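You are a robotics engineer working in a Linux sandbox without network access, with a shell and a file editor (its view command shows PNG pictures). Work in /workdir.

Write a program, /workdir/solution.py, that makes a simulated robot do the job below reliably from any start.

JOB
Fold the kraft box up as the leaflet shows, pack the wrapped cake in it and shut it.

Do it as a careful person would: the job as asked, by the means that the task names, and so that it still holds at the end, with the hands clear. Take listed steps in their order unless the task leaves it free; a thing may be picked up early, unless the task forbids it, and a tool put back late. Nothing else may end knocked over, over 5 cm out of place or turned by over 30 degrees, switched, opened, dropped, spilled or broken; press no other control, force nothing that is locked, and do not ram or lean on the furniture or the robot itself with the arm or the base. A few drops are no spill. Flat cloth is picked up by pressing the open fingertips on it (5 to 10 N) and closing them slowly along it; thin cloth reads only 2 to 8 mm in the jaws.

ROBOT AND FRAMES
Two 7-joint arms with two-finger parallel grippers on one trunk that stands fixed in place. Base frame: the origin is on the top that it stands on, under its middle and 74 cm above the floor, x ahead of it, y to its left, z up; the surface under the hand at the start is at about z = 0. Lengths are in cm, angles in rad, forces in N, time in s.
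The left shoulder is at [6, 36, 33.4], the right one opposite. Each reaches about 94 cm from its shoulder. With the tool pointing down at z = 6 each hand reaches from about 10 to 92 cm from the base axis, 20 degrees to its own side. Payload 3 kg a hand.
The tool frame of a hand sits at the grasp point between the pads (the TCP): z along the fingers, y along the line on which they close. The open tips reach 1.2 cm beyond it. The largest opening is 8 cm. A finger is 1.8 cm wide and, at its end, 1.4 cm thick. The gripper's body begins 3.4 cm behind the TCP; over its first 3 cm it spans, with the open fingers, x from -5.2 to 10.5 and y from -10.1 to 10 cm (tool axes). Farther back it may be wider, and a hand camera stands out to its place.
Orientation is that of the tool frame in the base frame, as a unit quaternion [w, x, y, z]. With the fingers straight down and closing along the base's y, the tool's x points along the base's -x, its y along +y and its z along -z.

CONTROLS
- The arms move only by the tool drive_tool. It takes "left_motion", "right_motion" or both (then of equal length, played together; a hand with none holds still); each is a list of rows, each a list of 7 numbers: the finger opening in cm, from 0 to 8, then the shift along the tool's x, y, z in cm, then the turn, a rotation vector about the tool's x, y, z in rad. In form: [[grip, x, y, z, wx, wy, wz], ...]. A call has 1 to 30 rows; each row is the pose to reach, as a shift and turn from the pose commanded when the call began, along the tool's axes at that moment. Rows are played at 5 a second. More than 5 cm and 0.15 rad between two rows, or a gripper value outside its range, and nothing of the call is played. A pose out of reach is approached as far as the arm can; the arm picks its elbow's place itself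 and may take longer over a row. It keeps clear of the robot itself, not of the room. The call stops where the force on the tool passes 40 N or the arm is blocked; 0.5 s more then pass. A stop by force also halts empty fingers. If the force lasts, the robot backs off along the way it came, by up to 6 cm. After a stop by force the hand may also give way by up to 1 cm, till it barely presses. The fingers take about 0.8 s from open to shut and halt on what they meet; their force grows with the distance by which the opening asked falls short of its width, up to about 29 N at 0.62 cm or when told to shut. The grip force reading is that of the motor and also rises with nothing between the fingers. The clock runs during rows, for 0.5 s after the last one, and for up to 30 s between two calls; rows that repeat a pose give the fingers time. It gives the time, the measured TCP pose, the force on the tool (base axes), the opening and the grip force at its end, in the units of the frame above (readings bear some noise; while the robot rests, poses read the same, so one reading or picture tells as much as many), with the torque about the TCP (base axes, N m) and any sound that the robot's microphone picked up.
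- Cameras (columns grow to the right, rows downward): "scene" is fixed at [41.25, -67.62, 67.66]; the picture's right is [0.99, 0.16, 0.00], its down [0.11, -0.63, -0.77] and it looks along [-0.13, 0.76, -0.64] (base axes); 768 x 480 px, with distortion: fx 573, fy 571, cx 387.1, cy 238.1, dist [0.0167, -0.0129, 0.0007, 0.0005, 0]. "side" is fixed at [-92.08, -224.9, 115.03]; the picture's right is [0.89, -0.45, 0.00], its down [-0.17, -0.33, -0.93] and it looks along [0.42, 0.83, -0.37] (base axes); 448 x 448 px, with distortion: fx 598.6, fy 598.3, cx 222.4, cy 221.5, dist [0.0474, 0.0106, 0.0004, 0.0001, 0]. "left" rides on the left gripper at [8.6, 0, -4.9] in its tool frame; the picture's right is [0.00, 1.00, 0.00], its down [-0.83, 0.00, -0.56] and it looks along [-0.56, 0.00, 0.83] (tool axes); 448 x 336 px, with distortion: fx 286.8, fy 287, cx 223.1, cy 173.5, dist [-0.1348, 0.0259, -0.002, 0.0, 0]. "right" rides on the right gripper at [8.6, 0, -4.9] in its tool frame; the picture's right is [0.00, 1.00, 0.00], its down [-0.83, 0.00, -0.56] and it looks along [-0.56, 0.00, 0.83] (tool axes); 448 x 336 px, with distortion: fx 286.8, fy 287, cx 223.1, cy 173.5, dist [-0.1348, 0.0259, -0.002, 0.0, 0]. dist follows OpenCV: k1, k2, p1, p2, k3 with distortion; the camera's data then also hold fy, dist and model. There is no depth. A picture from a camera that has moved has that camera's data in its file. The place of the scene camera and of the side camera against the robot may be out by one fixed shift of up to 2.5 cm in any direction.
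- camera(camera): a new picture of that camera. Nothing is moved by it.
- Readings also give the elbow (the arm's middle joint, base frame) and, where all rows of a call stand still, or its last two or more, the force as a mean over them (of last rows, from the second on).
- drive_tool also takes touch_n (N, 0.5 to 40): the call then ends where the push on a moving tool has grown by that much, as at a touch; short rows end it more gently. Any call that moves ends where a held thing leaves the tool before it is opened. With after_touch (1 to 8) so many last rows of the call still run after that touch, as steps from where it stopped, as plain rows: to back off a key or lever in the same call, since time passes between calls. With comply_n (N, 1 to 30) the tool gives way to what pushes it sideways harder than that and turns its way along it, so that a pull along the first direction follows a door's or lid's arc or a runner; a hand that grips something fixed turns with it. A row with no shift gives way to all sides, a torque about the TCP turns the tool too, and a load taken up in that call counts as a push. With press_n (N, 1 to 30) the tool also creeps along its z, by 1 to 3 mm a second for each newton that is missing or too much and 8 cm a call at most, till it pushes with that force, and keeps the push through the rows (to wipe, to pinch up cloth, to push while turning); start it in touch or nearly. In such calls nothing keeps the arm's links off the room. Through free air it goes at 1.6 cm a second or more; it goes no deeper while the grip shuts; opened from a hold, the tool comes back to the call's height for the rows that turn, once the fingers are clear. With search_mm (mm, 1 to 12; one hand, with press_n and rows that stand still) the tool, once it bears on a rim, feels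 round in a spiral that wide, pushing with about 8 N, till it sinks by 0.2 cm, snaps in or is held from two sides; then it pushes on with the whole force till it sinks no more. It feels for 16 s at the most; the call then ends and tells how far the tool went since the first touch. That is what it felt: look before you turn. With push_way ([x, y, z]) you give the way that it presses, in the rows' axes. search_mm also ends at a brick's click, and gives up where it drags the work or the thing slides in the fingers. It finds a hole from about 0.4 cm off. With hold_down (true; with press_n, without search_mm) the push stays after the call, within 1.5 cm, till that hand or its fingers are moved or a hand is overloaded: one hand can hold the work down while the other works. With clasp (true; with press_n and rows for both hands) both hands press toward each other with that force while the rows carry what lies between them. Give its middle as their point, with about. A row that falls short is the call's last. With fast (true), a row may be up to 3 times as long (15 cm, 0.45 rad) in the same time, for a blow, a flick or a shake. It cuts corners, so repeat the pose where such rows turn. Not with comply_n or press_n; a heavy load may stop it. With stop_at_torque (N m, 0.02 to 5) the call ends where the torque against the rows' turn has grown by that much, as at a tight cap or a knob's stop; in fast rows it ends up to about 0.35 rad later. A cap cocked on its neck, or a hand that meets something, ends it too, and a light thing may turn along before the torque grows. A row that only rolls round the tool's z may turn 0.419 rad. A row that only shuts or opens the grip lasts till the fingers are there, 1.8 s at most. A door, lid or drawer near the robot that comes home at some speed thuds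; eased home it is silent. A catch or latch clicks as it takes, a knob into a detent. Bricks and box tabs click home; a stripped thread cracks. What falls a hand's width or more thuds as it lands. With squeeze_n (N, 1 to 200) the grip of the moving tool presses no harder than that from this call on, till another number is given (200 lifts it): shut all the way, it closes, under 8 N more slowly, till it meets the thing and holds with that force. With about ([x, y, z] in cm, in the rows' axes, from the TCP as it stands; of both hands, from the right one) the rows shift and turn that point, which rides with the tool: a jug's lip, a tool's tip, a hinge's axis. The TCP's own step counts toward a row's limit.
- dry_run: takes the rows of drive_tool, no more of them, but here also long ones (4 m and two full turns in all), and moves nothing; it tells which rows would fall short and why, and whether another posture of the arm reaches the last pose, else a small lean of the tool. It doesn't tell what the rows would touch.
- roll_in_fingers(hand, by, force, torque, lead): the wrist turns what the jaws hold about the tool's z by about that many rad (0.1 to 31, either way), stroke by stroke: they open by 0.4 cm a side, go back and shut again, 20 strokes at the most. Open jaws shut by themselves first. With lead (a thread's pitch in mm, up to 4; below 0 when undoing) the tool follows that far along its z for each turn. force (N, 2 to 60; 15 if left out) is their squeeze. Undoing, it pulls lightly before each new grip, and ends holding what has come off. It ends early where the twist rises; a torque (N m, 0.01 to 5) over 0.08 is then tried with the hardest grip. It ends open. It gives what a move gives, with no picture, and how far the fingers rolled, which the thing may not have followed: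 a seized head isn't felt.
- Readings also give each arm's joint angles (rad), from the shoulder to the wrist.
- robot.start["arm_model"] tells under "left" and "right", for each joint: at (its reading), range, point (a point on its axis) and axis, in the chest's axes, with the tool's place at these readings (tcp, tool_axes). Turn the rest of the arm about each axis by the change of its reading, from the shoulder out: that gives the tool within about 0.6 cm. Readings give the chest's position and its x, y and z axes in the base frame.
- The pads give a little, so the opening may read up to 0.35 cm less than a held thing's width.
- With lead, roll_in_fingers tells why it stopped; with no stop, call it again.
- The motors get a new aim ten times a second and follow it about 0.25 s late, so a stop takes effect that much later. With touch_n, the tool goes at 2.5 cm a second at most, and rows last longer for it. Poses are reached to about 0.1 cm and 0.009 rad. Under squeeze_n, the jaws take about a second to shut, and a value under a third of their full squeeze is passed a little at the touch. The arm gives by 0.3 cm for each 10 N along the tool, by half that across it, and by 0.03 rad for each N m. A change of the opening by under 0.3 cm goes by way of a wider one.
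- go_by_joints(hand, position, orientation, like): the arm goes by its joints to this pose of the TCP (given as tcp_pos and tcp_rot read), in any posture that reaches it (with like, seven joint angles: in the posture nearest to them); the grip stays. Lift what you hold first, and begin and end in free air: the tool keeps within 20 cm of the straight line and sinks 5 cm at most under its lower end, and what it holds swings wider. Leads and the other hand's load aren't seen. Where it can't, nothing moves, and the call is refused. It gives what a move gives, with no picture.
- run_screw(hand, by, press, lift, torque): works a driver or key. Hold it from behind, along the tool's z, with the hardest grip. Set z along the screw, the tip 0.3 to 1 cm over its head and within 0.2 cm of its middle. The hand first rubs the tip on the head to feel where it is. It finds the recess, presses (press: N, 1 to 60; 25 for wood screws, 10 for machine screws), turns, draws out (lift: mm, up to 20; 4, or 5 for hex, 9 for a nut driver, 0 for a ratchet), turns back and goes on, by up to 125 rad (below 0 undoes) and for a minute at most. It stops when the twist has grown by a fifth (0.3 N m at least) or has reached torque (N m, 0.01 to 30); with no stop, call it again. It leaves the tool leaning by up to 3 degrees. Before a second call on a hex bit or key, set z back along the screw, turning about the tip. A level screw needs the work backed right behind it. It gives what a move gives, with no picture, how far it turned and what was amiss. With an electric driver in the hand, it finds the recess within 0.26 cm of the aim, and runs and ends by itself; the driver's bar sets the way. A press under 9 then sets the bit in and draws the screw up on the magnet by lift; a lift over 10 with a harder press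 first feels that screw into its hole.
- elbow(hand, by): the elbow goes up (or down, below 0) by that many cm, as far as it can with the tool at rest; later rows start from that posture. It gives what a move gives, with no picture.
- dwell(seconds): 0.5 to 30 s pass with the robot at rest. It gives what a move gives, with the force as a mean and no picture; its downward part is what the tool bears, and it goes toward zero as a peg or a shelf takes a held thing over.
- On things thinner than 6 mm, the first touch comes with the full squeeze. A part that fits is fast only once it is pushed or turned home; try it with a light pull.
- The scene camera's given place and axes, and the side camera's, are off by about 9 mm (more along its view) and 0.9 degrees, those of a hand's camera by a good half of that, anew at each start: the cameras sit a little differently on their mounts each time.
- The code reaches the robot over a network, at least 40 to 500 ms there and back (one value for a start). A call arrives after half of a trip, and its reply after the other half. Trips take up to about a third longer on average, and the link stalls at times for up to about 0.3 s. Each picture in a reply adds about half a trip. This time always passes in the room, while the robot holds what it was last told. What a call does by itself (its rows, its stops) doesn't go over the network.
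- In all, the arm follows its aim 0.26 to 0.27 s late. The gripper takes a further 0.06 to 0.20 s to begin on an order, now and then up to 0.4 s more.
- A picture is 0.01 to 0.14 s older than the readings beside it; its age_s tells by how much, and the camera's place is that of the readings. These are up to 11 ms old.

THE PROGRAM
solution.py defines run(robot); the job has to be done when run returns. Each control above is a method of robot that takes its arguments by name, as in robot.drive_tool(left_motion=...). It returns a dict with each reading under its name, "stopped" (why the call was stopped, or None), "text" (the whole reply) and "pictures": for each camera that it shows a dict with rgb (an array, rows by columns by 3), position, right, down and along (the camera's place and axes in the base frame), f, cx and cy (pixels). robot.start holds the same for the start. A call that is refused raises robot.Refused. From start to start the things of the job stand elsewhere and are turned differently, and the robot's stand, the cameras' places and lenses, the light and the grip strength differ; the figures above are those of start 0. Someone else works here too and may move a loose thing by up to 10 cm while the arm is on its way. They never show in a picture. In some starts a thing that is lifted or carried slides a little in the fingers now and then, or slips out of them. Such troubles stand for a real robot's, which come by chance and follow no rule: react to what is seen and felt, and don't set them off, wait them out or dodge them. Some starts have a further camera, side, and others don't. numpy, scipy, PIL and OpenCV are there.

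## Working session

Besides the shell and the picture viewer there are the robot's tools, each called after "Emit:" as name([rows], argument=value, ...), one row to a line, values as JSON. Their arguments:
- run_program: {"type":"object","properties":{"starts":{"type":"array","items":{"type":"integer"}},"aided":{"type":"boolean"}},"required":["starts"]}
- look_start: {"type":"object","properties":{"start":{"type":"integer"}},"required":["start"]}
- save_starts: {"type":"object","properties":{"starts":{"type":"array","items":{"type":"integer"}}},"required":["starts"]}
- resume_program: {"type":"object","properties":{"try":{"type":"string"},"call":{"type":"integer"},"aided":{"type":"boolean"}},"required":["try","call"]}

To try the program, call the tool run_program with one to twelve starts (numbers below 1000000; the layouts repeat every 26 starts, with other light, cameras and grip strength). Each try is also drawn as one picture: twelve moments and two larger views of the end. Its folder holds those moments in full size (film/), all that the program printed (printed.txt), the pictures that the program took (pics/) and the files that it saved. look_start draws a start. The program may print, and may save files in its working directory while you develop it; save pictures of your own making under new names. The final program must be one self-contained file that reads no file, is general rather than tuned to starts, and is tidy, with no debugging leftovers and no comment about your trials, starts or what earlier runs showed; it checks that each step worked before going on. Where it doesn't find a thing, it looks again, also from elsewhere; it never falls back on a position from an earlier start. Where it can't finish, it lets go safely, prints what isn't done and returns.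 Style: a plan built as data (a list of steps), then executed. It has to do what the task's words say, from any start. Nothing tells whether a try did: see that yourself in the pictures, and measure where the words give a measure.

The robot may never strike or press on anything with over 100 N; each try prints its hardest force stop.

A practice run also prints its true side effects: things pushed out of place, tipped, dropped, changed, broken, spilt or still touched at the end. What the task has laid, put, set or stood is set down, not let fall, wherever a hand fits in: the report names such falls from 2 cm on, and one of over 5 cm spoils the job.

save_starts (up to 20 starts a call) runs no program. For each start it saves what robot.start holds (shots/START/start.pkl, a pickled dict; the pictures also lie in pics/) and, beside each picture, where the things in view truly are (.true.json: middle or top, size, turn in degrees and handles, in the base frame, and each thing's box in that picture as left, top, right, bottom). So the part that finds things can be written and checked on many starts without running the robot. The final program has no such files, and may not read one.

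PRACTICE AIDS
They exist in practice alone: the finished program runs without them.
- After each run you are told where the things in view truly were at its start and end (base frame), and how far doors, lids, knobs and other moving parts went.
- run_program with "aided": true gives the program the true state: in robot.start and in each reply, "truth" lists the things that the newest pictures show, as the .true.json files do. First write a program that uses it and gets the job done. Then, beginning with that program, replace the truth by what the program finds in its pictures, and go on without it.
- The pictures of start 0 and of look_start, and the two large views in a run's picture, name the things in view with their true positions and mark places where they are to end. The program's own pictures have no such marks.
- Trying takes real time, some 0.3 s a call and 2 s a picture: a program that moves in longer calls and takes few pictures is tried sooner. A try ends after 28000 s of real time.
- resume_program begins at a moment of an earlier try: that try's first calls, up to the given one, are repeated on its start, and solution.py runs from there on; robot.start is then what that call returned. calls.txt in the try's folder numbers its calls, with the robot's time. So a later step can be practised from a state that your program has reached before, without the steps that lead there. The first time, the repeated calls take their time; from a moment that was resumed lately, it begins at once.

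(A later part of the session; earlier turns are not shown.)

```bash
cd /workdir && sed -n 331,620p src/g_run.py; cat src/x_dev.py
```

```text
            if legs or self.held != hold:
                arrived = all(self.slide(*grasp, places) for grasp, places in legs)
                if arrived and hold:
                    self.slide(*hold, self.place[None])
                else:
                    self.release()
                self.find_box()
            job = next(iter(variants(build, self.state, *zip(job['choice']))), None)
            here = self.place[None]
            if job and self.held == hold:
                room = self.room.fold_room(here, self.room.card_room(here, card_points(*job['states'])), job, worker, self.state)
                room = np.minimum(room, self.room.rehearse(here, job, worker, self.state))
                DEBUG.log('   room here %.1f' % room[0])
                if room[0] > max(SCANT, min(spare, 1.6) - 0.6 - 0.2 * n):
                    if hold:
                        self.rig.mend_posture(hold[0])
                    else:
                        self.park(*SIDE)
                    return job, worker
        raise Failed('the box could not be brought to a place with room')

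    # ---- the cake

    def cake_way(self, grip, place, opening):
        return shifted(self.world(cake_grip(*grip), place), self.floor(place) * UP, opening)

    def pick_cake(self, spare, hand, grip):
        DEBUG.log('pick %.1f' % spare, hand, grip, headroom(self.card(), self.cake[None]))
        if spare < SCANT or not self.in_box(self.cake) and headroom(self.card(), self.cake[None]) < 0:
            raise Failed('there is no room to pick the cake up')
        wide, lift = (6.8, 9) if self.in_box(self.cake) else (8, 4)
        self.park(OTHER[hand])
        self.travel(hand, backed(self.cake_way(grip, self.cake, wide), 7))
        DEBUG.tag = 'cake glance'
        agreement, place = fit_cake([self.snap(hand)], self.cake, self.floor(self.cake))
        DEBUG.cake(place, agreement)
        if agreement < 0.4 or apart(place, self.cake) > 2:
            raise Failed('the cake is not where it was seen')
        way = self.cake_way(grip, place, 0)
        self.rig.go({hand: [shifted(backed(way, 4), 0, wide), shifted(way, 0, wide)]}, step=2, touch_n=12)
        self.rig.go({hand: [way]}, squeeze_n=14)
        DEBUG.state(self, 'cake', hand)
        self.check_grip(hand, 'the cake', 4)
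        self.cake, self.carrying, self.room = place, (hand, grip), self.room.without_cake()
        self.rig.go({hand: [backed(way, lift)]}, step=1)
        self.check_grip(hand, 'the cake', 4)

    def set_down(self, hand, way):
        """Lower the cake till it stands, at about the height of a waypoint, and open the fingers."""
        self.check_grip(hand, 'the cake', 4)
        above = self.rig.aim[hand]
        self.rig.play({hand: [backed(way, 2, 0)]}, step=0.5, touch_n=5)
        if self.rig.measured(hand)[0][2] > way[0][2] + 2.5:
            self.rig.go({hand: [above]})
            raise Failed('something is in the way of the cake')
        self.rig.play({hand: [backed(way, -0.9, 0)]}, step=0.25, touch_n=4)
        self.rig.resync(hand)
        self.rig.go({hand: [shifted(self.rig.aim[hand], 0.05 * UP, way[2])]}, squeeze_n=200)
        self.carrying = None

    def put_cake(self, place):
        hand, grip = self.carrying
        wide, lift = (6.8, 9.5) if self.in_box(place) else (8, 4)
        self.travel(hand, backed(self.cake_way(grip, place, 0), lift))
        self.set_down(hand, self.cake_way(grip, place, wide))
        self.note_cake(place)
        self.rig.go({hand: [backed(self.rig.aim[hand], 7)]})

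    def pack(self, build, choices):
        """Bring the box and the cake into the reach of one hand, put the cake in, and see that it leaves room for the flaps."""
        def best(hands, card, slanted=False):
            return best_grip(self.room.without_cake(), card, self.cake, hands, slanted)

        def lies_well():
            u, v, _ = ((placed(self.cake, ring(*CAKE[:2] / 2, 0)) - self.place * [1, 1, 0]) @ yawed(self.place[2])).T
            return abs(u).max() < 7.2 and abs(v).max() < 5

        if not self.held:
            self.find_cake()
        if not lies_well():
            takers = [hand for hand in SIDE if best([hand], NO_CARD)[0] > 1] or [best(SIDE, NO_CARD, True)[1]]
            job, hand = self.arrange(build, choices, takers)
            self.find_cake()
            if best([hand], self.card())[0] < 1 and not self.in_box(self.cake):
                spare, first, grip = best(SIDE, self.card(), True)
                place = resting_place(self.room.without_cake(), self.card(), self.cake, first, grip, hand)
                DEBUG.log('shift cake', first, grip, place * [1, 1, 57.3])
                self.pick_cake(spare, first, grip)
                self.put_cake(place)
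                self.find_cake()
            self.pick_cake(*best([hand], self.card()))
            self.execute(job, hand)
            self.find_box()
            self.note_cake(self.place + np.pi / 2 * UP)
            self.find_cake()
        if lies_well():
            self.state['cake'] = 1

    # ---- folds

    def crease(self, build, choices):
        """Make one fold, and see that it has taken."""
        job, worker = self.arrange(build, choices)
        if self.held and self.state.get('back', 0) > 30 and all(self.state.get(('outer', s), 0) < 80 for s in BOTH):
            along = yawed(self.anchor[2]) @ EV
            self.anchor = self.anchor + along * ((self.place - self.anchor) @ along)
        self.execute(job, worker)
        self.confirm(job)

    def confirm(self, job):
        if self.held:
            self.check_grip(self.held[0], 'the flap')
        outcomes = [job['after'], {}, *(mishap for mishap in job['mishaps'] if mishap != job['after'])]
        if self.find_box(outcomes, trust=job['trust']) != job['after']:
            raise Failed('the fold has not taken')
        self.mishaps = ()

    def execute(self, job, worker, first=0):
        self.attempt, self.mishaps = (worker, job['choice']), job['mishaps']
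        hands = {'work': worker, 'hold': OTHER[worker]}
        for k, (kind, paths, options) in list(enumerate(job['moves']))[first:]:
            DEBUG.mark(self, (job['choice'], worker, k))
            if kind == 'enter':
                (role, (way,)), = paths.items()
                self.approach(hands[role], way)
            else:
                places = {'work': self.place, 'hold': self.anchor if self.held else self.place}
                self.act(kind, {hands[role]: [self.world(way, places[role]) for way in path]
                                for role, path in paths.items()}, **options)
            DEBUG.state(self, kind, hands[next(iter(paths), 'work')])

    def act(self, kind, paths, seconds=0, force=0, step=4.0):
        hand, path = next(iter(paths.items()), (None, None))
        if kind == 'travel':
            self.travel(hand, path[0])
        elif kind == 'go':
            self.rig.go(paths, step=step)
        elif kind == 'feel':
            self.rig.go(paths, touch_n=force)
        elif kind == 'check':
            self.check_grip(hand, 'the ear')
        elif kind == 'settle':
            for way in path:
                self.rig.settle(hand, way)
        elif kind == 'catch':
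            self.catch(hand, path[0], force)
        elif kind == 'press':
            self.press(hand, path[0], force)
        elif kind == 'bear':
            self.bear(hand, force, False)
        elif kind == 'lift':
            self.rig.go({hand: [shifted(self.rig.aim[hand], 2.5 * UP)] * 2})
            self.rig.resync(hand)
        elif kind == 'pinch':
            self.rig.go({hand: [shifted(path[0], 0, self.rig.aim[hand][2])]}, step=1)
            self.rig.go(paths, squeeze_n=force)
            self.check_grip(hand, 'the ear')
        elif kind == 'touch':
            self.rig.play(paths, step=0.25, touch_n=force)
        elif kind == 'set down':
            self.set_down(hand, path[0])
        elif kind == 'click':
            self.click(hand, path[0])
        elif kind == 'wait':
            self.rig.call('dwell', seconds=seconds)

    def catch(self, hand, way, force):
        """Feel along the table for the card's edge and push on it; the waypoint is where that should end."""
        ahead, push = unit((way[0] - self.rig.aim[hand][0]) * [1, 1, 0]), 0
        while push < force - 1.5:
            if push < 2.5:
                self.rig.resync(hand)
                goal = shifted(way, ((self.rig.aim[hand][0] - way[0]) @ ahead + 0.3) * ahead)
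            else:
                goal = shifted(goal, (force - push) / 20 * ahead)
            if (goal[0] - way[0]) @ ahead > 0.8 or self.rig.reading(hand, 'contact_force')[2] > 6:
                raise Failed("the card's edge was not felt")
            self.rig.go({hand: [goal] * 4})
            push = -self.rig.reading(hand, 'contact_force') @ ahead
            DEBUG.log('     catch %.2f z %.2f push %.1f fz %.1f' % ((self.rig.measured(hand)[0] - way[0]) @ ahead, self.rig.measured(hand)[0][2], push, self.rig.reading(hand, 'contact_force')[2]))
        self.place = self.place + goal[0] - way[0]

    def click(self, hand, way):
        """Squeeze a side wall together, ease the grip, and push the wall down with the palm till both tabs click.

        The ears under the wall give way only if the back wall can right itself, so the other hand yields to the lid."""
        other = OTHER[hand]
        for opening in (0.7, 0.66, 0.74, 0.68):
            self.rig.go({hand: [way] * 4}, squeeze_n=200)
            DEBUG.state(self, 'squeezed', hand)
            self.check_grip(hand, 'the side wall', 0.4)
            self.rig.go({hand: [shifted(way, 0, opening)] * 7})
            self.rig.play({hand: [shifted(way, -1.5 * UP, opening)]}, step=0.15, touch_n=14)
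            DEBUG.state(self, 'pushed', hand)
            if self.rig.clicks < 2:
                self.bear(hand, 22, False)
                DEBUG.state(self, 'borne', hand)
            for _ in range(3):
                pull = self.rig.reading(other, 'contact_force') * [1, 1, 0]
                DEBUG.log('     pull', (yawed(self.place[2]).T @ pull).round(1), 'grip', self.rig.reading(hand, 'grip_force'))
                if self.rig.clicks < 2 and norm(pull) > 1.5:
                    self.rig.go({other: [shifted(self.rig.aim[other], 0.25 * unit(pull))] * 4})
                    DEBUG.state(self, 'yielded', hand)
            self.rig.go({hand: [shifted(self.rig.aim[hand], 1.0 * UP)] * 2})
            self.rig.resync(hand)
            if self.rig.clicks >= 2:
                self.rig.clicks = 0
                return
        raise Failed('the tabs did not click')

    def withdraw(self, hand):
        """Loosen the fingers and draw a hand off the card: backward, and upward where that is not enough."""
        card = self.card(*self.mishaps)
        for lift in (0, 6, 0, 6):
            self.rig.resync(hand)
            way = shifted(self.rig.measured(hand), 0.5 * UP)
            if way[0][2] > 7.5 and card.query(way[0])[0] > 4.5:
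                return
            loose = shifted(way, 0, np.clip(way[2] + 1.2, 2.5, 8))
            self.rig.play({hand: [way, loose, loose, loose, backed(shifted(loose, lift * UP), 6 - lift)]}, squeeze_n=200)

    def let_go(self):
        """Put down or let go of whatever is held, and draw the hands back."""
        if self.carrying:
            self.rig.call('dwell', seconds=1)
            p, _, opening = self.rig.measured(self.carrying[0])
            if opening > 4:
                self.put_cake(self.cake)
            else:
                self.note_cake(vec(*p[:2], 0))
            self.carrying = None
        for hand in self.free_hands():
            self.withdraw(hand)
        self.release()

    def undone(self, plan):
        """The plan from its first step that is still to be done."""
        return list(dropwhile(lambda step: not variants(step[1], self.state, *step[2:]), plan))

    def perform(self, plan):
        """Do the first step that is due, till none is; where one fails, let go, look, and try it another way."""
        trouble = None
        for _ in range(ROUNDS):
            try:
                if trouble:
                    self.let_go()
                    self.find_box([{}, *self.mishaps])
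                trouble, self.attempt, self.mishaps = None, None, ()
                if not (steps := self.undone(plan)):
                    return
                _, build, *choices = steps[0]
                DEBUG.mark(self)
                DEBUG.log('CK', DEBUG.n, build.__name__, self.state)
                DEBUG.check(build)
                (self.pack if build is lower_cake else self.crease)(build, choices)
            except Failed as failure:
                DEBUG.failed(self, failure)
                trouble = failure
                self.shunned.append(self.attempt)
        raise trouble or Failed('the folds do not stay')


ROUNDS = 34
TUCK_HOLDS = PINCHES['tuck']
PLAN = [
    ('lift the tuck flap and the front wall', lift_flap, ('tuck', 'front'), (0, 0.5, -0.5, 1, -1), BOTH, STAYS, (True, False)),
    ('raise the front and back walls', raise_walls, TUCK_HOLDS, (-3.5, 3.5), BOTH),
    ('turn the four ears in', turn_ear, TUCK_HOLDS, ('front', 'back'), BOTH, BOTH),
    ('roll the side walls over the ears', roll_side, TUCK_HOLDS, BOTH, BOTH),
    ('pack the cake', lower_cake, BOTH),
    ("fold the lid's wings", fold_wing, TUCK_HOLDS, BOTH, BOTH),
    ('shut the lid', shut_lid, BOTH)]


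def run(robot):
    job = Job(robot)
    try:
        job.survey()
        job.perform(PLAN)
    except Failed as trouble:
        print(f'Stopped, as {trouble}. Not done: {"; ".join(step[0] for step in job.undone(PLAN))}.')
    for last in (job.let_go, partial(job.park, 'left'), partial(job.park, 'right')):
        try:
            last()
        except Failed as trouble:
            print(f'A hand is not drawn back, as {trouble}.')


import builtins, pickle
SHORT={'front wall':'F','back wall':'B','left front ear':'lfe','right front ear':'rfe','left back ear':'lbe','right back ear':'rbe','left outer wall':'lo','left wall top':'lt','left inner wall':'li','right outer wall':'ro','right wall top':'rt','right inner wall':'ri','lid':'L','left lid wing':'lw','right lid wing':'rw','tuck flap':'T'}
class Stop(Exception): pass
class Debug:
    def __init__(s): s.cheat=False; s.fails=0; s.patience=5; s.f=None; s.T={}; s.fresh={}; s.n=0; s.pics=True; s.M=[]; s.CK={}; s.step=0; s.Q=[]; s.V=[]; s.tag=''
    def log(s,*a):
        if s.f is None: s.f=open('log.txt','w')
        builtins.print(*a,file=s.f,flush=True)
    def reply(s,r,count=1):
        s.n+=count
        if 'left_tcp_pos' in r: s.Q=s.Q[-1:]+[{h:list(r[h+'_joint angles']) for h in SIDE}]
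        tr=r.get('truth') or []
        s.fresh={x['name']:x for x in (tr['things'] if isinstance(tr,dict) else tr)}; s.T.update(s.fresh)
        for l in r.get('text','').split('\n'):
            if l and 'as much as was asked' not in l and not l.startswith(('left_','right_','chest','time_s','right joints','left joints','truth','picture','stops so','hardest press','taken')): s.log('   !!',l[:200])
    def motion(s,rig,m,o):
        if rig.last['stopped'] and 'touch' not in rig.last['stopped'] or 'out of reach' in rig.last['text']: s.log('   ??',s.gaps(s.Q[-1]))
        s.M.append((s.n,s.Q,m,o)); pickle.dump(s.M,open('motions.pkl','wb'))
    def mark(s,job,mid=None):
        d={k:v for k,v in job.__dict__.items() if k not in('rig','room','cameras')}
        s.CK[s.n]=pickle.dumps((d,{h:c.__dict__ for h,c in job.cameras.items()},job.rig.clicks,job.rig.aim,job.room.__dict__,s.step,mid)); pickle.dump(s.CK,open('ck.pkl','wb'))
    def gaps(s,q):
        A={h:forward(h,np.array(q[h])[None])[2][0] for h in SIDE}
        d=norm(A['left'][:,None]-A['right'],axis=-1)-RADII[:,None]-RADII; i,j=np.unravel_index(d.argmin(),d.shape); out='arms %.1f %d/%d'%(d.min(),i,j)
        for h in SIDE:
            g=(body_gap(A[h],SIDE[h])-RADII)[:-2]; out+=' | %s body %.1f #%d at %s q %s'%(h[0],g.min(),g.argmin(),A[h][g.argmin()].round(),np.round(q[h],2))
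        return out
    def truth_angles(s): return {NAME[SHORT[n[10:]]]:x['now'] for n,x in s.fresh.items() if n[10:] in SHORT}
    def err(s,p):
        if 'kraft box' not in s.fresh: return None
        t=true_place(s.T); return np.r_[(yawed(t[2]).T@(p-t))[:2],np.degrees(wrap(p[2]-t[2]))].round(2)
    def fits(s,job,fits,best):
        s.log('    fits',s.tag,*['%s%.2f/%.2f'%('*'*(f is best),f['score'],f['agreement']) for f in fits],'sd %.2f'%best['spread'],'err',s.err(best['place']),
              ' '.join('%s%+.0f'%(KEY[n],best['angles'][n]-a) for n,a in s.truth_angles().items() if abs(best['angles'][n]-a)>6))
    def judge(s,job,tag,found):
        if tag=='calib': s.log('    calib %.2f'%found['agreement'],s.err(job.place))
        if s.cheat and 'kraft box' in s.fresh:
            job.place=true_place(s.T)
            for n,a in s.truth_angles().items():
                if n in job.state and (n in('front','back','lid','tuck') and not job.held or n[0] in('front ear','back ear') and job.state[n]<65): job.state[n]=round(a)
    def room(s,job):
        r=job.room; s.log('room',r.low.round(),r.high.round(),np.round(r.edges),{k:(p*[1,1,57.3]).round(1).tolist() for k,(p,_) in r.things.items()})
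    def cake(s,p,q):
        t=s.fresh.get('wrapped cake'); s.log('    cake %.2f'%q,t and np.r_[p[:2]-t['centre'][:2],(np.degrees(p[2])-t['yaw']+90)%180-90].round(2))
    until=None
    def check(s,build):
        if build.__name__==s.until: s.log('REACHED'); raise Stop()
    def failed(s,job,t):
        s.log('FAILED',t); s.fails+=1
        if s.fails>s.patience: raise Stop()
    def view(s,job,hand,picture,tag=None):
        s.V.append(dict(n=s.n,step=s.step,tag=tag or s.tag,hand=hand,pic={k:(cv2.imencode('.png',v)[1] if k=='rgb' else v) for k,v in picture.items()},last={k:v for k,v in job.rig.last.items() if k.startswith(('left_','right_'))},fresh=dict(s.fresh),T=dict(s.T),place=job.place,state=dict(job.state),held=job.held,angles=job.angles(),cams={h:dict(c.__dict__) for h,c in job.cameras.items()}))
        with open('views.pkl','ab') as f: pickle.dump(s.V.pop(),f)
    def angles(s): return ' '.join('%s=%.0f'%(SHORT[n[10:]],x['now']) for n,x in sorted(s.fresh.items()) if n[10:] in SHORT and abs(x['now'])>0.7)
    def state(s,job,tag,h=None):
        h=h or (job.held[0] if job.held else 'left'); Z=yawed(job.place[2]).T; g=job.rig; e=s.err(job.place)
        b=s.fresh.get('kraft box')
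        s.log('%3d %-6s'%(s.n,tag),h[0],(Z@(g.measured(h)[0]-job.place*[1,1,0])).round(1),'F',(Z@g.reading(h,'contact_force')).round(0),'g=%.2f'%g.measured(h)[2],'|',s.angles(),('box %s t%s'%(e.round(1),b.get('tilt')) if b else ''),'t=%.0f'%g.last['time_s'],'q3',*['%.2f'%g.reading(k,'joint angles')[2] for k in SIDE],'gap %.1f'%arm_gap(*[posture(k,*g.measured(k)[:2])[2] for k in SIDE]),'real %.1f'%arm_gap(*[g.spheres(k) for k in SIDE]),'dev',*['%.1f'%norm(g.spheres(k)-posture(k,*g.measured(k)[:2])[2],axis=1).max() for k in SIDE])
    def look(s,job,h=None):
        if s.pics:
            for c in ([h] if h else ['scene']): job.rig.call('camera',camera=c)
            if not h: s.log('  ALL',' '.join('%s=%.0f'%(SHORT[n[10:]],x['now']) for n,x in sorted(s.T.items()) if n[10:] in SHORT and abs(x['now'])>0.7))
DEBUG=Debug()
def true_place(T):
    t=T['kraft box']; c=vec(*t['centre'][:2],0); yaw=rad(t['yaw']); best=0
    for n,at in (('lid',None),('tuck flap',None),('back wall',(0,HALF_V)),('front wall',(0,-HALF_V))):
        x=T.get('kraft box '+n)
        if x and at is None and abs(x['pivot'][2]-0.1)<0.06 and n in [k[10:] for k in DEBUG.fresh]:
            d=vec(*x['pivot'])-c
            if norm(d)>best: best=norm(d); y2=np.arctan2(d[1],d[0])-np.pi/2
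    if best and abs(wrap(y2-yaw))<0.02: yaw=y2
    return c+yaw*UP
NAME={'F':'front','B':'back','L':'lid','T':'tuck',**{a+b:(n,s) for a,s in (('l',-1),('r',1)) for b,n in (('fe','front ear'),('be','back ear'),('w','wing'),('o','outer'),('t','top'),('i','inner'))}}
KEY={v:k for k,v in NAME.items()}
```

```bash
cd /workdir && cat src/f_see.py; cat g3.py g4.py; cat mk2.py t_a.py
```

```text
# ---------------------------------------------------------------- where to look from

LENS_AT, LENS = vec(8.6, 0, -4.9), np.c_[vec(0, 1, 0), vec(-0.829, 0, -0.559), vec(-0.559, 0, 0.829)]
BODY = np.array(
    [(x, 0, z, 5.6) for x in (0, -7) for z in (3, 8)] + [(-0.4 * (z - 8), 0, z, 3.2) for z in range(12, 90, 4)]
    + [(x, 36 * s, z, 9.8) for s in BOTH for x in (-1, 6) for z in (3, 9)]
    + [(6, 36 * s, z, 8.5) for s in BOTH for z in (17, 25, 33)])


def hidden(eye, points, spheres):
    """Which points lie behind any of the spheres (x, y, z, radius) as seen from the eye."""
    rays, centres = points - eye, spheres[:, :3] - eye
    nearest = unit(rays) @ centres.T
    along = np.clip(nearest, 0, norm(rays, axis=-1, keepdims=True))
    return (dot(centres, centres).T - 2 * along * nearest + along ** 2 < spheres[:, 3] ** 2).any(-1)


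def blockers(arms, hand):
    """The spheres of the robot that may come into the view of a hand's camera."""
    spheres = [np.c_[S, RADII][len(HAND) + 2 if name == hand else 0:] for name, S in arms.items()]
    return np.concatenate([BODY, *spheres])


def finger_spheres(p, R, opening):
    joints = np.array([(0, s * (opening / 2 + y), z) for s in BOTH for y, z in ((0.7, 0.4), (0.9, -0.7), (1.4, -1.9), (1.9, -3.2))])
    return np.c_[p + joints @ R.T, np.full(len(joints), 1.35)]


def viewpoints(target, distances):
    """Tool poses that aim a hand's camera at a target from above."""
    for yaw, tilt, distance in product(range(0, 360, 20), (-20, 0, 17, 32), distances):
        R = yawed(rad(yaw)) @ tool(-UP, EU) @ turn(rad(tilt) * EV)
        yield target - R @ (LENS_AT + distance * LENS @ vec(0, -0.1, 1)), R


def in_sight(p, R, points, spheres):
    """Which points a hand's camera sees from a tool pose."""
    eye = p + R @ LENS_AT
    x, y, z = ((points - eye) @ R @ LENS).T
    return (abs(x) < 0.8 * z) & (y > -0.6 * z) & (y < 0.35 * z) & ~hidden(eye, points, spheres)


# ---------------------------------------------------------------- finding things in pictures

CANVAS = 500, 380
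MIDDLE = (vec(*CANVAS) - 1) / 2
CARD_WARMTH = 0.19, 0.235


class Camera:
    """What is learnt about a hand's camera: how it sits on its mount, and how warm the table looks to it."""

    def __init__(self):
        self.mount, self.table = np.zeros(6), (0, 0)

    def learn_table(self, views, points):
        """Take the table's colour from points of which most lie on bare table."""
        red = [view.at(np.where(view.burnt < 0.9, view.warmth[0], np.nan), points) for view in views]
        green = [view.at(view.warmth[1], points) for view in views]
        self.table = np.nanpercentile(red, 35), np.nanpercentile(green, 10)


class View:
    """A picture without distortion, as warmth, which shadows hardly change; the robot is blanked out.

    Warmth is red against green; where red is overexposed, green against blue stands in."""

    def __init__(self, camera, picture, spheres):
        self.camera, self.f, self.eye = camera, picture['f'], vec(*picture['position'])
        self.axes = np.array([picture[name] for name in ('right', 'down', 'along')], float).T
        lens = np.array([[self.f, 0, picture['cx']], [0, picture['fy'], picture['cy']], [0, 0, 1]])
        ideal = np.array([[self.f, 0, MIDDLE[0]], [0, self.f, MIDDLE[1]], [0, 0, 1]])
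        maps = cv2.initUndistortRectifyMap(lens, vec(*picture['dist']), None, ideal, CANVAS, cv2.CV_32FC1)
        rgb = cv2.GaussianBlur(np.asarray(picture['rgb'], np.float32), (0, 0), 0.7)
        rgb = cv2.remap(rgb, *maps, cv2.INTER_LINEAR, borderValue=(np.nan,) * 3)
        pixels = np.stack(np.meshgrid(*(np.arange(1.5, n, 4) for n in CANVAS)), -1)
        rays = np.dstack([(pixels - MIDDLE) / self.f, np.ones(pixels.shape[:2])]) @ self.axes.T
        ground = self.eye + rays * self.eye[2] / np.maximum(-rays[..., 2:], 0.1)
        covered = hidden(self.eye, ground.reshape(-1, 3), spheres).reshape(pixels.shape[:2])
        rgb[covered.repeat(4, 0).repeat(4, 1)] = np.nan
        self.warmth = -np.diff(np.log(rgb.transpose(2, 0, 1) + 6), axis=0)
        self.burnt = np.clip((rgb[..., 0] - 240) / 10, 0, 1)

    def shade(self, level=0.0, gain=1.0, limit=np.inf):
        """Warmth above a level, on a scale with the table at 0, card at 1, the cake near 3 and the tray near -4."""
        red, green = ((self.warmth[i] - self.camera.table[i]) / CARD_WARMTH[i] for i in (0, 1))
        return np.clip(gain * (red + self.burnt * np.maximum(green - red, 0) - level), -limit, limit)

    def pixels(self, points):
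        mount = self.camera.mount
        X = (points - self.eye - self.axes @ mount[:3]) @ (self.axes @ turn(mount[3:]))
        return self.f * X[..., :2] / np.maximum(X[..., 2:], 0.5) + MIDDLE

    def at(self, image, points):
        return sample(image, self.pixels(points), 0)


def sample(image, pixels, order=1):
    return ndimage.map_coordinates(image, [pixels[..., 1], pixels[..., 0]], order=order, cval=np.nan)


def filled(outlines):
    mask = np.zeros(CANVAS[::-1], np.float32)
    for outline in outlines:
        cv2.fillPoly(mask, [np.int32(np.clip(outline, -2e4, 2e4) * 8)], 1, shift=3)
    return mask


def search(views, pattern, centre, spans, steps):
    """The place near centre at which a pattern (points, weights, level, gain) scores best, and that score per sighting."""
    points, weights, level, gain = pattern
    images, steps = [view.shade(level, gain, 1) for view in views], vec(*steps)
    ticks = [np.arange(-(span // step), span // step + 1) * step for span, step in zip(spans, steps)]
    places = centre + np.stack(np.meshgrid(*ticks), -1).reshape(-1, 3)
    for level in range(1, 6):
        P = placed(places, points)
        scores = sum(np.nan_to_num(view.at(values, P)) @ weights for view, values in zip(views, images))
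        best = places[np.argsort(-scores)[:240 // level ** 2]]
        places = (best[:, None] + np.array(list(product((-1, 0, 1), repeat=3))) * steps / 2 ** level).reshape(-1, 3)
    centre = best[0]
    seen = sum(np.isfinite(view.at(values, placed(centre, points))) @ abs(weights) for view, values in zip(views, images))
    return centre, scores.max() / (seen + 0.2 * abs(weights).sum())


def edge_weights(polygons):
    """A matrix that turns the corners of polygons into points along their edges, and where each polygon's points end."""
    blocks = []
    for corners in polygons:
        own = np.eye(len(corners))
        counts = np.ceil(norm(np.roll(corners, -1, 0) - corners, axis=1) / 0.7).astype(int)
        blocks.append(np.concatenate([np.linspace(a, b, n, endpoint=False) for a, b, n in zip(own, np.roll(own, -1, 0), counts)]))
    return block_diag(*blocks), np.cumsum([len(block) for block in blocks])[:-1]


def outline_errors(view, image, pixels, ends, reach):
    """The points on a shape's outline, their outward normals, and how far out the picture's edge lies (nan: none found)."""
    outlines = np.split(pixels, ends)
    normals = unit(np.concatenate([np.roll(o, -1, 0) - o for o in outlines])) @ [[0, 1], [-1, 0]]
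    mask = filled(outlines)
    side = sample(mask, pixels - 2.5 * normals, 0) - sample(mask, pixels + 2.5 * normals, 0)
    chosen = np.flatnonzero((abs(side) > 0.5) & np.isfinite(sample(image, pixels)))
    normals = normals[chosen] * side[chosen, None]
    profile = sample(image, pixels[chosen, None] + np.arange(-reach - 3.5, reach + 4)[:, None] * normals[:, None])
    drops = profile[:, :-1] - profile[:, 1:]
    windows = np.nan_to_num(np.lib.stride_tricks.sliding_window_view(drops, 7, 1), nan=-9)
    offsets = np.arange(-reach, reach + 1)
    heights = windows @ vec(0.4, 0.8, 1, 1, 1, 0.8, 0.4)
    best = (np.minimum(heights, 0.9) * (1 - 0.5 * abs(offsets) / reach) + 0.1 * windows[..., 3]).argmax(1)
    rows = np.arange(len(chosen))
    mass = np.maximum(windows[rows, best], 0) ** 2
    errors = offsets[best] + mass @ np.arange(-3, 4) / (mass.sum(1) + 1e-9)
    return chosen, normals, np.where(heights[rows, best] > 0.3, errors, np.nan)


def fit(views, shape, guess, doubt, level=0, sign=1, reaches=(24, 16, 10, 7, 5, 4, 4)):
    """Fit the outline of the polygons shape(x) to the edges of something warm (or cold, by sign).

    Gives x, how uncertain it is, and the share of the outline in view that lies on such an edge."""
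    weights, ends = edge_weights(shape(guess))
    images = [view.shade(level, sign, 1.3) for view in views]

    def project(x):
        points = weights @ np.concatenate(shape(x))
        return [view.pixels(points) for view in views]

    x = guess
    for reach in reaches:
        nudged = [project(x + 0.01 * step) for step in np.diag(doubt)]
        slopes, errors = [], []
        for k, pixels in enumerate(project(x)):
            chosen, normals, found = outline_errors(views[k], images[k], pixels, ends, reach)
            slopes.append(np.array([((moved[k] - pixels)[chosen] * normals).sum(1) for moved in nudged]).T / 0.01)
            errors.append(found)
        slopes, errors = np.concatenate(slopes), np.concatenate(errors)
        J, e, step = slopes[np.isfinite(errors)], errors[np.isfinite(errors)], np.zeros(len(x))
        for _ in range(5):
            trust = 0.1 / (1 + ((e - J @ step) / (0.3 * reach)) ** 2) ** 2 / max(1, reach / 7) ** 2
            spread = np.linalg.inv(J.T @ (trust[:, None] * J) + np.eye(len(x)))
            step = spread @ (J.T @ (trust * e) + (guess - x) / doubt)
        x = x + doubt * step
    shape(x)
    return x, doubt * np.sqrt(np.diag(spread)), (abs(e - J @ step) < 2.5).sum() / (len(errors) + 5)


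def block(size, place):
    """The faces of a block at place (x, y, yaw, height of its underside)."""
    low, high = (np.c_[rect(-size[0] / 2, size[0] / 2, -size[1] / 2, size[1] / 2), np.full(4, place[3] + z)] for z in (0, size[2]))
    return [placed(place[:3], face) for face in (high, *(np.array([low[i - 1], low[i], high[i], high[i - 1]]) for i in range(4)))]


def pattern(inside, outside, level, gain):
    """Points that should lie above a level of warmth, and points that should not."""
    return np.array([*inside, *outside]), np.r_[np.ones(len(inside)), np.full(len(outside), -len(inside) / max(len(outside), 1))], level, gain


def ring(u, v, z):
    return np.pad(around(rect(-u, u, -v, v), 3), ((0, 0), (0, 1)), constant_values=z)


def on_leaflet(us, heights):
    return [(u, 13.9 * h - LEAFLET[1] / 2, h * LEAFLET[2]) for u in us for h in heights]


def card_pattern(angles):
    points = np.concatenate([c.mean(0) + k * (around(c, 2) - c.mean(0)) for c in folded(angles).values() for k in (0.85, 0.4)])
    return pattern(points[np.unique(np.round(points / 3.5), axis=0, return_index=True)[1]], [], 0.62, 5)


TRAY_PATTERN = pattern(ring(5.6, 8.6, 0.9), ring(8, 11, 0), -1.5, -1)
CAKE_PATTERN = pattern([(u, v, 4.8) for u in (-1.8, 0, 1.8) for v in (-5.3, -3.3, 3.3, 5.3)],
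                       [*ring(4.5, 8, 4), *((u, v, 4.8) for u in (-1.8, 0, 1.8) for v in (-1, 1))], 1.5, 1)
LEAFLET_PATTERN = pattern(
    on_leaflet((-15, -12, -1.5, 1.5, 12, 15), (0.13, 0.23, 0.42, 0.5, 0.73, 0.77)),
    on_leaflet((-20, -6.8, 6.8, 20), (0.18, 0.46, 0.8)) + on_leaflet((-13.5, 0, 13.5), (0.02, 0.32, 0.62, 0.94)), 0.45, 2)


def fit_box(views, place, angles, doubt=(1.5, 1.5, 0.07)):
    """Fit the box's place and creases; the score grows with the card that the outline covers and the edges that agree."""
    names = list(PANELS)[1:]
    loose = [10 if name in angles and name[0] not in ('outer', 'top', 'inner') else 2 for name in names]

    def shape(x):
        return [placed(x[:3], corners) for corners in folded(dict(zip(names, x[3:]))).values()]

    x, spread, agreement = fit(views, shape, np.r_[place, [angles.get(name, 0) for name in names]], np.r_[doubt, loose])
    covered = sum(np.nansum(view.shade(0.62, 5, 1) * filled([view.pixels(around(c, 1)) for c in shape(x)])) for view in views)
    return dict(score=covered / 1e4 + agreement, agreement=agreement, place=x[:3], spread=spread[:3] @ [1, 1, 12],
                angles=dict(zip(names, x[3:])))


def calibrate(views, cameras, place):
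    """Fit the flat blank's place together with the cameras' seats on their mounts."""
    def shape(x):
        for camera, mount in zip(cameras, x[3:].reshape(-1, 6)):
            camera.mount = mount
        return [placed(x[:3], corners) for corners in folded({}).values()]

    seats = np.tile(np.repeat([0.4, 0.007], 3), len(cameras))
    x, _, agreement = fit(views, shape, np.r_[place, 0 * seats], np.r_[2, 2, 0.1, seats])
    return x[:3], agreement


def find_tray(views, centre, spans, least):
    """The tray's place, or None if it is not in view."""
    place, sure = search(views, TRAY_PATTERN, centre, (*spans, np.pi / 2), (2.5, 2.5, rad(18)))
    DEBUG.log('    tray %.2f' % sure, (place * [1, 1, 57.3]).round(1))
    if sure > least:
        return fit(views, partial(block, TRAY), np.r_[place, 0], vec(1.5, 1.5, 0.15, 0.1), 0, -1)[0][:3]


def fit_cake(views, place, floor):
    """How well the brown top of the cake, on both sides of its label, fits near a place; and where."""
    def shape(x):
        return [placed(x[:3], np.c_[rect(-2.68, 2.68, s * 1.92, s * 6.15), np.full(4, x[3])]) for s in BOTH]

    x, _, agreement = fit(views, shape, np.r_[place, floor + CAKE[2]], vec(1.5, 1.5, 0.15, 0.1), 1.5)
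    return agreement, x[:3]


def map_room(views, card):
    """The room as the pictures show it, or None where a thing is missing; card: points of the blank."""
    leaflet, sure = search(views, LEAFLET_PATTERN, vec(10, 0, 0), (60, 48, np.pi), (3, 3, rad(10)))
    tray = find_tray(views, vec(15, 0, 0), (33, 84), 0.45)
    DEBUG.log('   map_room leaflet %.2f' % sure)
    if sure < 0.25 or tray is None:
        return None
    xs, ys, behind = np.arange(-60, 81.0), np.arange(-110, 111.0), np.sign(leaflet[0])
    ground = np.dstack([*np.meshgrid(xs, ys, indexing='ij'), np.zeros((len(xs), len(ys)))])
    shades = np.array([view.at(view.shade(), ground) for view in views])
    plain = np.where(abs(shades - 0.2) < 0.55, shades, np.nan)
    rise = np.convolve(median(plain[:, :, 45:-45].swapaxes(0, 1)), behind * vec(-1, -1, -1, 0, 1, 1, 1), 'same')
    front = xs[np.argmax(np.where((behind * xs < -2) & (behind * xs > -45), rise, -9))]
    back = behind * (behind * placed(leaflet, ring(*LEAFLET[:2] / 2, 0))[:, 0]).max()
    strip = (xs > min(front, back) + 2) & (xs < max(front, back))
    wall = median(shades[:, strip].transpose(2, 0, 1)) < -0.25
    left, right = (min(abs(ys[wall & (s * ys > 60)]), default=110) - 2 for s in BOTH)
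    things = {'leaflet': (leaflet, LEAFLET), 'tray': (tray, TRAY), 'cake': (tray, CAKE + TRAY_FLOOR * UP)}
    odd = strip[:, None] & (abs(ys) < np.where(ys > 0, left, right)) & (np.fmin.reduce(shades) > 0.6) & (cKDTree(card).query(ground)[0] > 5)
    odd &= (block_gap(ground, tray, TRAY) > 2) & (block_gap(ground, leaflet, LEAFLET) > 4)
    odd = ndimage.binary_dilation(ndimage.binary_opening(odd, iterations=2), np.ones((5, 5)))
    for k, (rows, columns) in enumerate(ndimage.find_objects(ndimage.label(odd)[0])):
        x, y = xs[rows], ys[columns]
        things[k] = vec(x.mean(), y.mean(), 0), vec(len(x) - 2, len(y) - 2, 2.5)
    low, high = sorted([back, -85 * behind])
    return Room((low, -right), (high, left), sorted([front, back]), things)


def median(rows):
    """The median of what is known in each row; 0 where nothing is."""
    return np.array([np.median(known) if len(known := row[np.isfinite(row)]) else 0 for row in rows])
from vb import *
import pickle
out=pickle.load(open('probe_q.pkl','rb'))
# mirror right into left
P=[];K=[];PP=[];RR=[];Q=[]
for hand,path,k,qo in out:
    p,R,S=forward(hand,path[-1]); m=vec(1,SIDE[hand],1); P.append(S*m); K.append(k); PP.append(p*m); RR.append(R*m[:,None]*m[None,:]); Q.append(path[-1])
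P,K,PP,RR,Q=map(np.concatenate,(P,K,PP,RR,Q))
G=(body_gap(P,1)-RADII)[:,:-2]; i=G.argmin(1); g=G.min(1); c=P[np.arange(len(i)),i]
if __name__=='__main__':
  im=np.full((900,1500,3),255,np.uint8)
  # contact points: centre moved by radius along gradient
  e=np.eye(3)*0.01; n=unit(np.stack([body_gap(c+x,1)-body_gap(c-x,1) for x in e],-1)); cp=c-n*RADII[i][:,None]
  for j in np.flatnonzero((K>0)&(i<20)):
    col=(0,0,255) if g[j]>0 else (0,160,255) if g[j]>-1 else (0,170,0) if g[j]>-2 else (255,0,0)
    x,y,z=cp[j]; f=(lambda *a: cv2.circle(im,a,2,col,-1)) if K[j]==1 else (lambda *a: cv2.drawMarker(im,a,col,cv2.MARKER_CROSS,5))
    f(int(250-13*y),int(250-13*x) ) if z<14 else f(int(250-13*y),int(700-13*x))
    if y>-12: f(int(1100+13*x),int(880-13*z))
    else: f(int(1200+13*np.hypot(x-6,y+36)),int(600-13*z))
  cv2.imwrite('/tmp/a.png',im)
from g3 import *
# add real stops from logs
ex=[]
for f in glob.glob('runs/06[6-9]_*/log.txt')+glob.glob('runs/070_*/log.txt'):
    L=open(f).read().split('\n')
    for a,b in zip(L,L[1:]):
        m=re.search(r"(left|right) hand out of reach.*meet the robot's body",a)
        if m and '??' in b:
            t=re.search(r'\| %s body (\S+) #(\d+) .*? q \[(.*?)\]'%m[1][0],b)
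            if t and float(t[1])<1.7:
                q=np.array([list(map(float,t[3].split()))]); p,R,S=forward(m[1],q); mm=vec(1,SIDE[m[1]],1); ex.append(((S*mm)[0],(p*mm)[0],(R*mm[:,None]*mm[None,:])[0],q[0]))
print(len(ex)); n0=len(P)
P,PP,RR,Q=(np.r_[a,np.array([e[k] for e in ex])] for k,a in enumerate((P,PP,RR,Q))); K=np.r_[K,np.ones(len(ex),int)]
W=np.ones(len(P)); W[n0:]=2
def seg(X,a,b):
    t=np.clip((X-a)@(b-a)/((b-a)@(b-a)),0,1); return norm(X-a-t[...,None]*(b-a),axis=-1),t
def rbox(X,c,h,r):
    d=abs(X-c)-(h-r); return norm(np.maximum(d,0),axis=-1)+np.minimum(d.max(-1),0)-r
x0=dict(mx=5.,my=5.,mz=11.,mr=3.,px=0.,pz=8.,slope=0.4,r1=3.3,r2=4.5,bx=15.,by=10.,bz=14.,br=6.,sr=13.,sz=33.4,sl=0.,sw=0.,cr=7.5,
  pa=1.,pb=8.,z1=-5.5,z2=-9.,pr=2.2,pa2=1.,pb2=8.,bbx=-3.6,bbr=2.4,cx=9.7,cz=-6.6,camr=2.,f0=4.6,f1=4.6,f2=4.9,f3=5.5,l7=4.8,wr=5.4,fo0=6.2,fo1=5.6,fo2=5.2,fy=4.7,fr=1.2,fy2=5.5,fr2=1.5)
N=list(x0)
def parts(x,P=P,PP=PP,RR=RR):
    v=type('V',(),dict(zip(N,x)))
    H=[(0,s*v.fy,0.2,v.fr) for s in BOTH]+[(0,s*v.fy2,-2.3,v.fr2) for s in BOTH]
    H+=[(s*a,k*b,z,v.pr) for s in BOTH for k in (-1,-.66,-.33,0,.33,.66,1) for a,b,z in ((v.pa,v.pb,v.z1),(v.pa2,v.pb2,v.z2))]
    H+=[(v.bbx,0,-6.6,v.bbr),(5,0,-8,1.9),(7.4,0,-7.3,v.camr),(v.cx,0,v.cz,v.camr)]
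    H=np.array(H); X=np.concatenate([PP[:,None]+H[:,:3]@np.swapaxes(RR,1,2),P[:,16:25]],1); r=np.r_[H[:,3],v.f0,v.f1,v.f2,v.f3,v.l7,v.wr,v.fo0,v.fo1,v.fo2]
    d0=rbox(X,vec(v.mx-15,0,v.mz-20),vec(15,v.my,20),v.mr)
    d,t=seg(X,vec(v.px,0,v.pz),vec(v.px-v.slope*50,0,v.pz+50)); d1=d-v.r1-(v.r2-v.r1)*t*2
    d2=rbox(X,vec(v.bx-15,-36,v.bz-20),vec(15,v.by,20),v.br)
    d3=np.minimum(norm(X-vec(6+v.sl,-36+v.sw,v.sz),axis=-1)-v.sr,seg(X,vec(6,-36,10),vec(6,-36,33))[0]-v.cr)
    return np.stack([d0,d1,d2,d3],-1)-r[:,None]
xi=np.array(list(x0.values()))
def res(x):
    D=parts(x); body=D[...,:3].min((1,2)); arm=D[...,3].min(1)
    i=D.min(2).argmin(1); soft=np.where(i>=D.shape[1]-3,0.3,1)
    return np.r_[W*soft*np.where(K==1,body,np.minimum(body,0)),soft*np.where(K==2,arm,np.minimum(arm,0)),0.3*(x-xi)/np.where(np.array(N)=='slope',0.05,1)]
if __name__=='__main__':
    r=optimize.least_squares(res,xi,loss='soft_l1',f_scale=0.3,max_nfev=25); x=r.x
    print({k:round(float(v),2) for k,v in zip(N,x)}); pickle.dump(x,open('gfit.pkl','wb'))
    D=parts(x); F=D.reshape(len(D),-1); i,o=np.divmod(F.argmin(1),4); g=F.min(1)
    for grp,(a,b) in dict(fing=(0,4),palm=(4,32),bb=(32,33),cam=(33,36),fl=(36,40),l7=(40,42),fore=(42,45)).items():
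        for k in range(4):
            m=(i>=a)&(i<b)&(o==k)
            if (m&(K>0)).sum()>3: print(grp,['foot','pole','base','shoulder'][k],(m&(K>0)).sum(),np.percentile(g[m&(K>0)],[2,20,50,80,98,100]).round(1),'free',(m&(K==0)).sum(),np.percentile(np.r_[g[m&(K==0)],0],[0,10,50]).round(1))
import sys,glob,base64,pickle
# mk2.py main.py [run call [move index]]
s=''.join(open(f).read() for f in sorted(glob.glob('src/[a-x]_*.py')))+'\n'
a=sys.argv[2:]; ck=None
if a:
    C=pickle.load(open(glob.glob('runs/%s*/ck.pkl'%a[0].replace(':','_start'))[0],'rb')); n=int(a[1])
    if n not in C: print(sorted(C))
    print(pickle.loads(C[n])[5:]); ck=base64.b64encode(C[n]).decode(),n,int(a[2]) if a[2:] else None
import os
s+='UNTIL=%r\n'%os.environ.get('UNTIL')+'CHEAT=%r\n'%bool(os.environ.get('CHEAT'))+'CK=%r\n'%(ck,)+open(sys.argv[1]).read()
open('solution.py','w').write(s); compile(s,'solution.py','exec')
import base64,os,traceback,time
def run(robot):
    DEBUG.reply(robot.start,0); job=Job(robot); first=0; mid=None; DEBUG.cheat=CHEAT; DEBUG.until=UNTIL
    try:
        if CK:
            d,cams,clicks,job.rig.aim,room,first,mid=pickle.loads(base64.b64decode(CK[0])); DEBUG.n=CK[1]; job.__dict__.update(d); job.rig.clicks=clicks or 0
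            for h in SIDE: job.cameras[h].__dict__.update(cams[h])
            job.room.__dict__.update(room); DEBUG.state(job,'resume')
        else: job.survey()
        if mid:
            build=job.undone(PLAN)[0][1]; j=dict(build(job.state,*mid[0]),choice=mid[0]); job.execute(j,mid[1],mid[2] if CK[2] is None else CK[2])
            if build is not lower_cake: job.confirm(j)
        job.perform(PLAN)
        DEBUG.log('DONE'); job.let_go(); job.park(*SIDE)
    except (Failed,Stop) as e: DEBUG.log('GAVE UP',e)
    except Exception: DEBUG.log('CRASH',traceback.format_exc())
    DEBUG.log('  ALL',' '.join('%s=%.0f'%(SHORT[n[10:]],x['now']) for n,x in sorted(DEBUG.T.items()) if n[10:] in SHORT and abs(x['now'])>0.7),'cpu %.0f'%time.process_time(),'t %.0f'%job.rig.last['time_s'],'calls',DEBUG.n)
```

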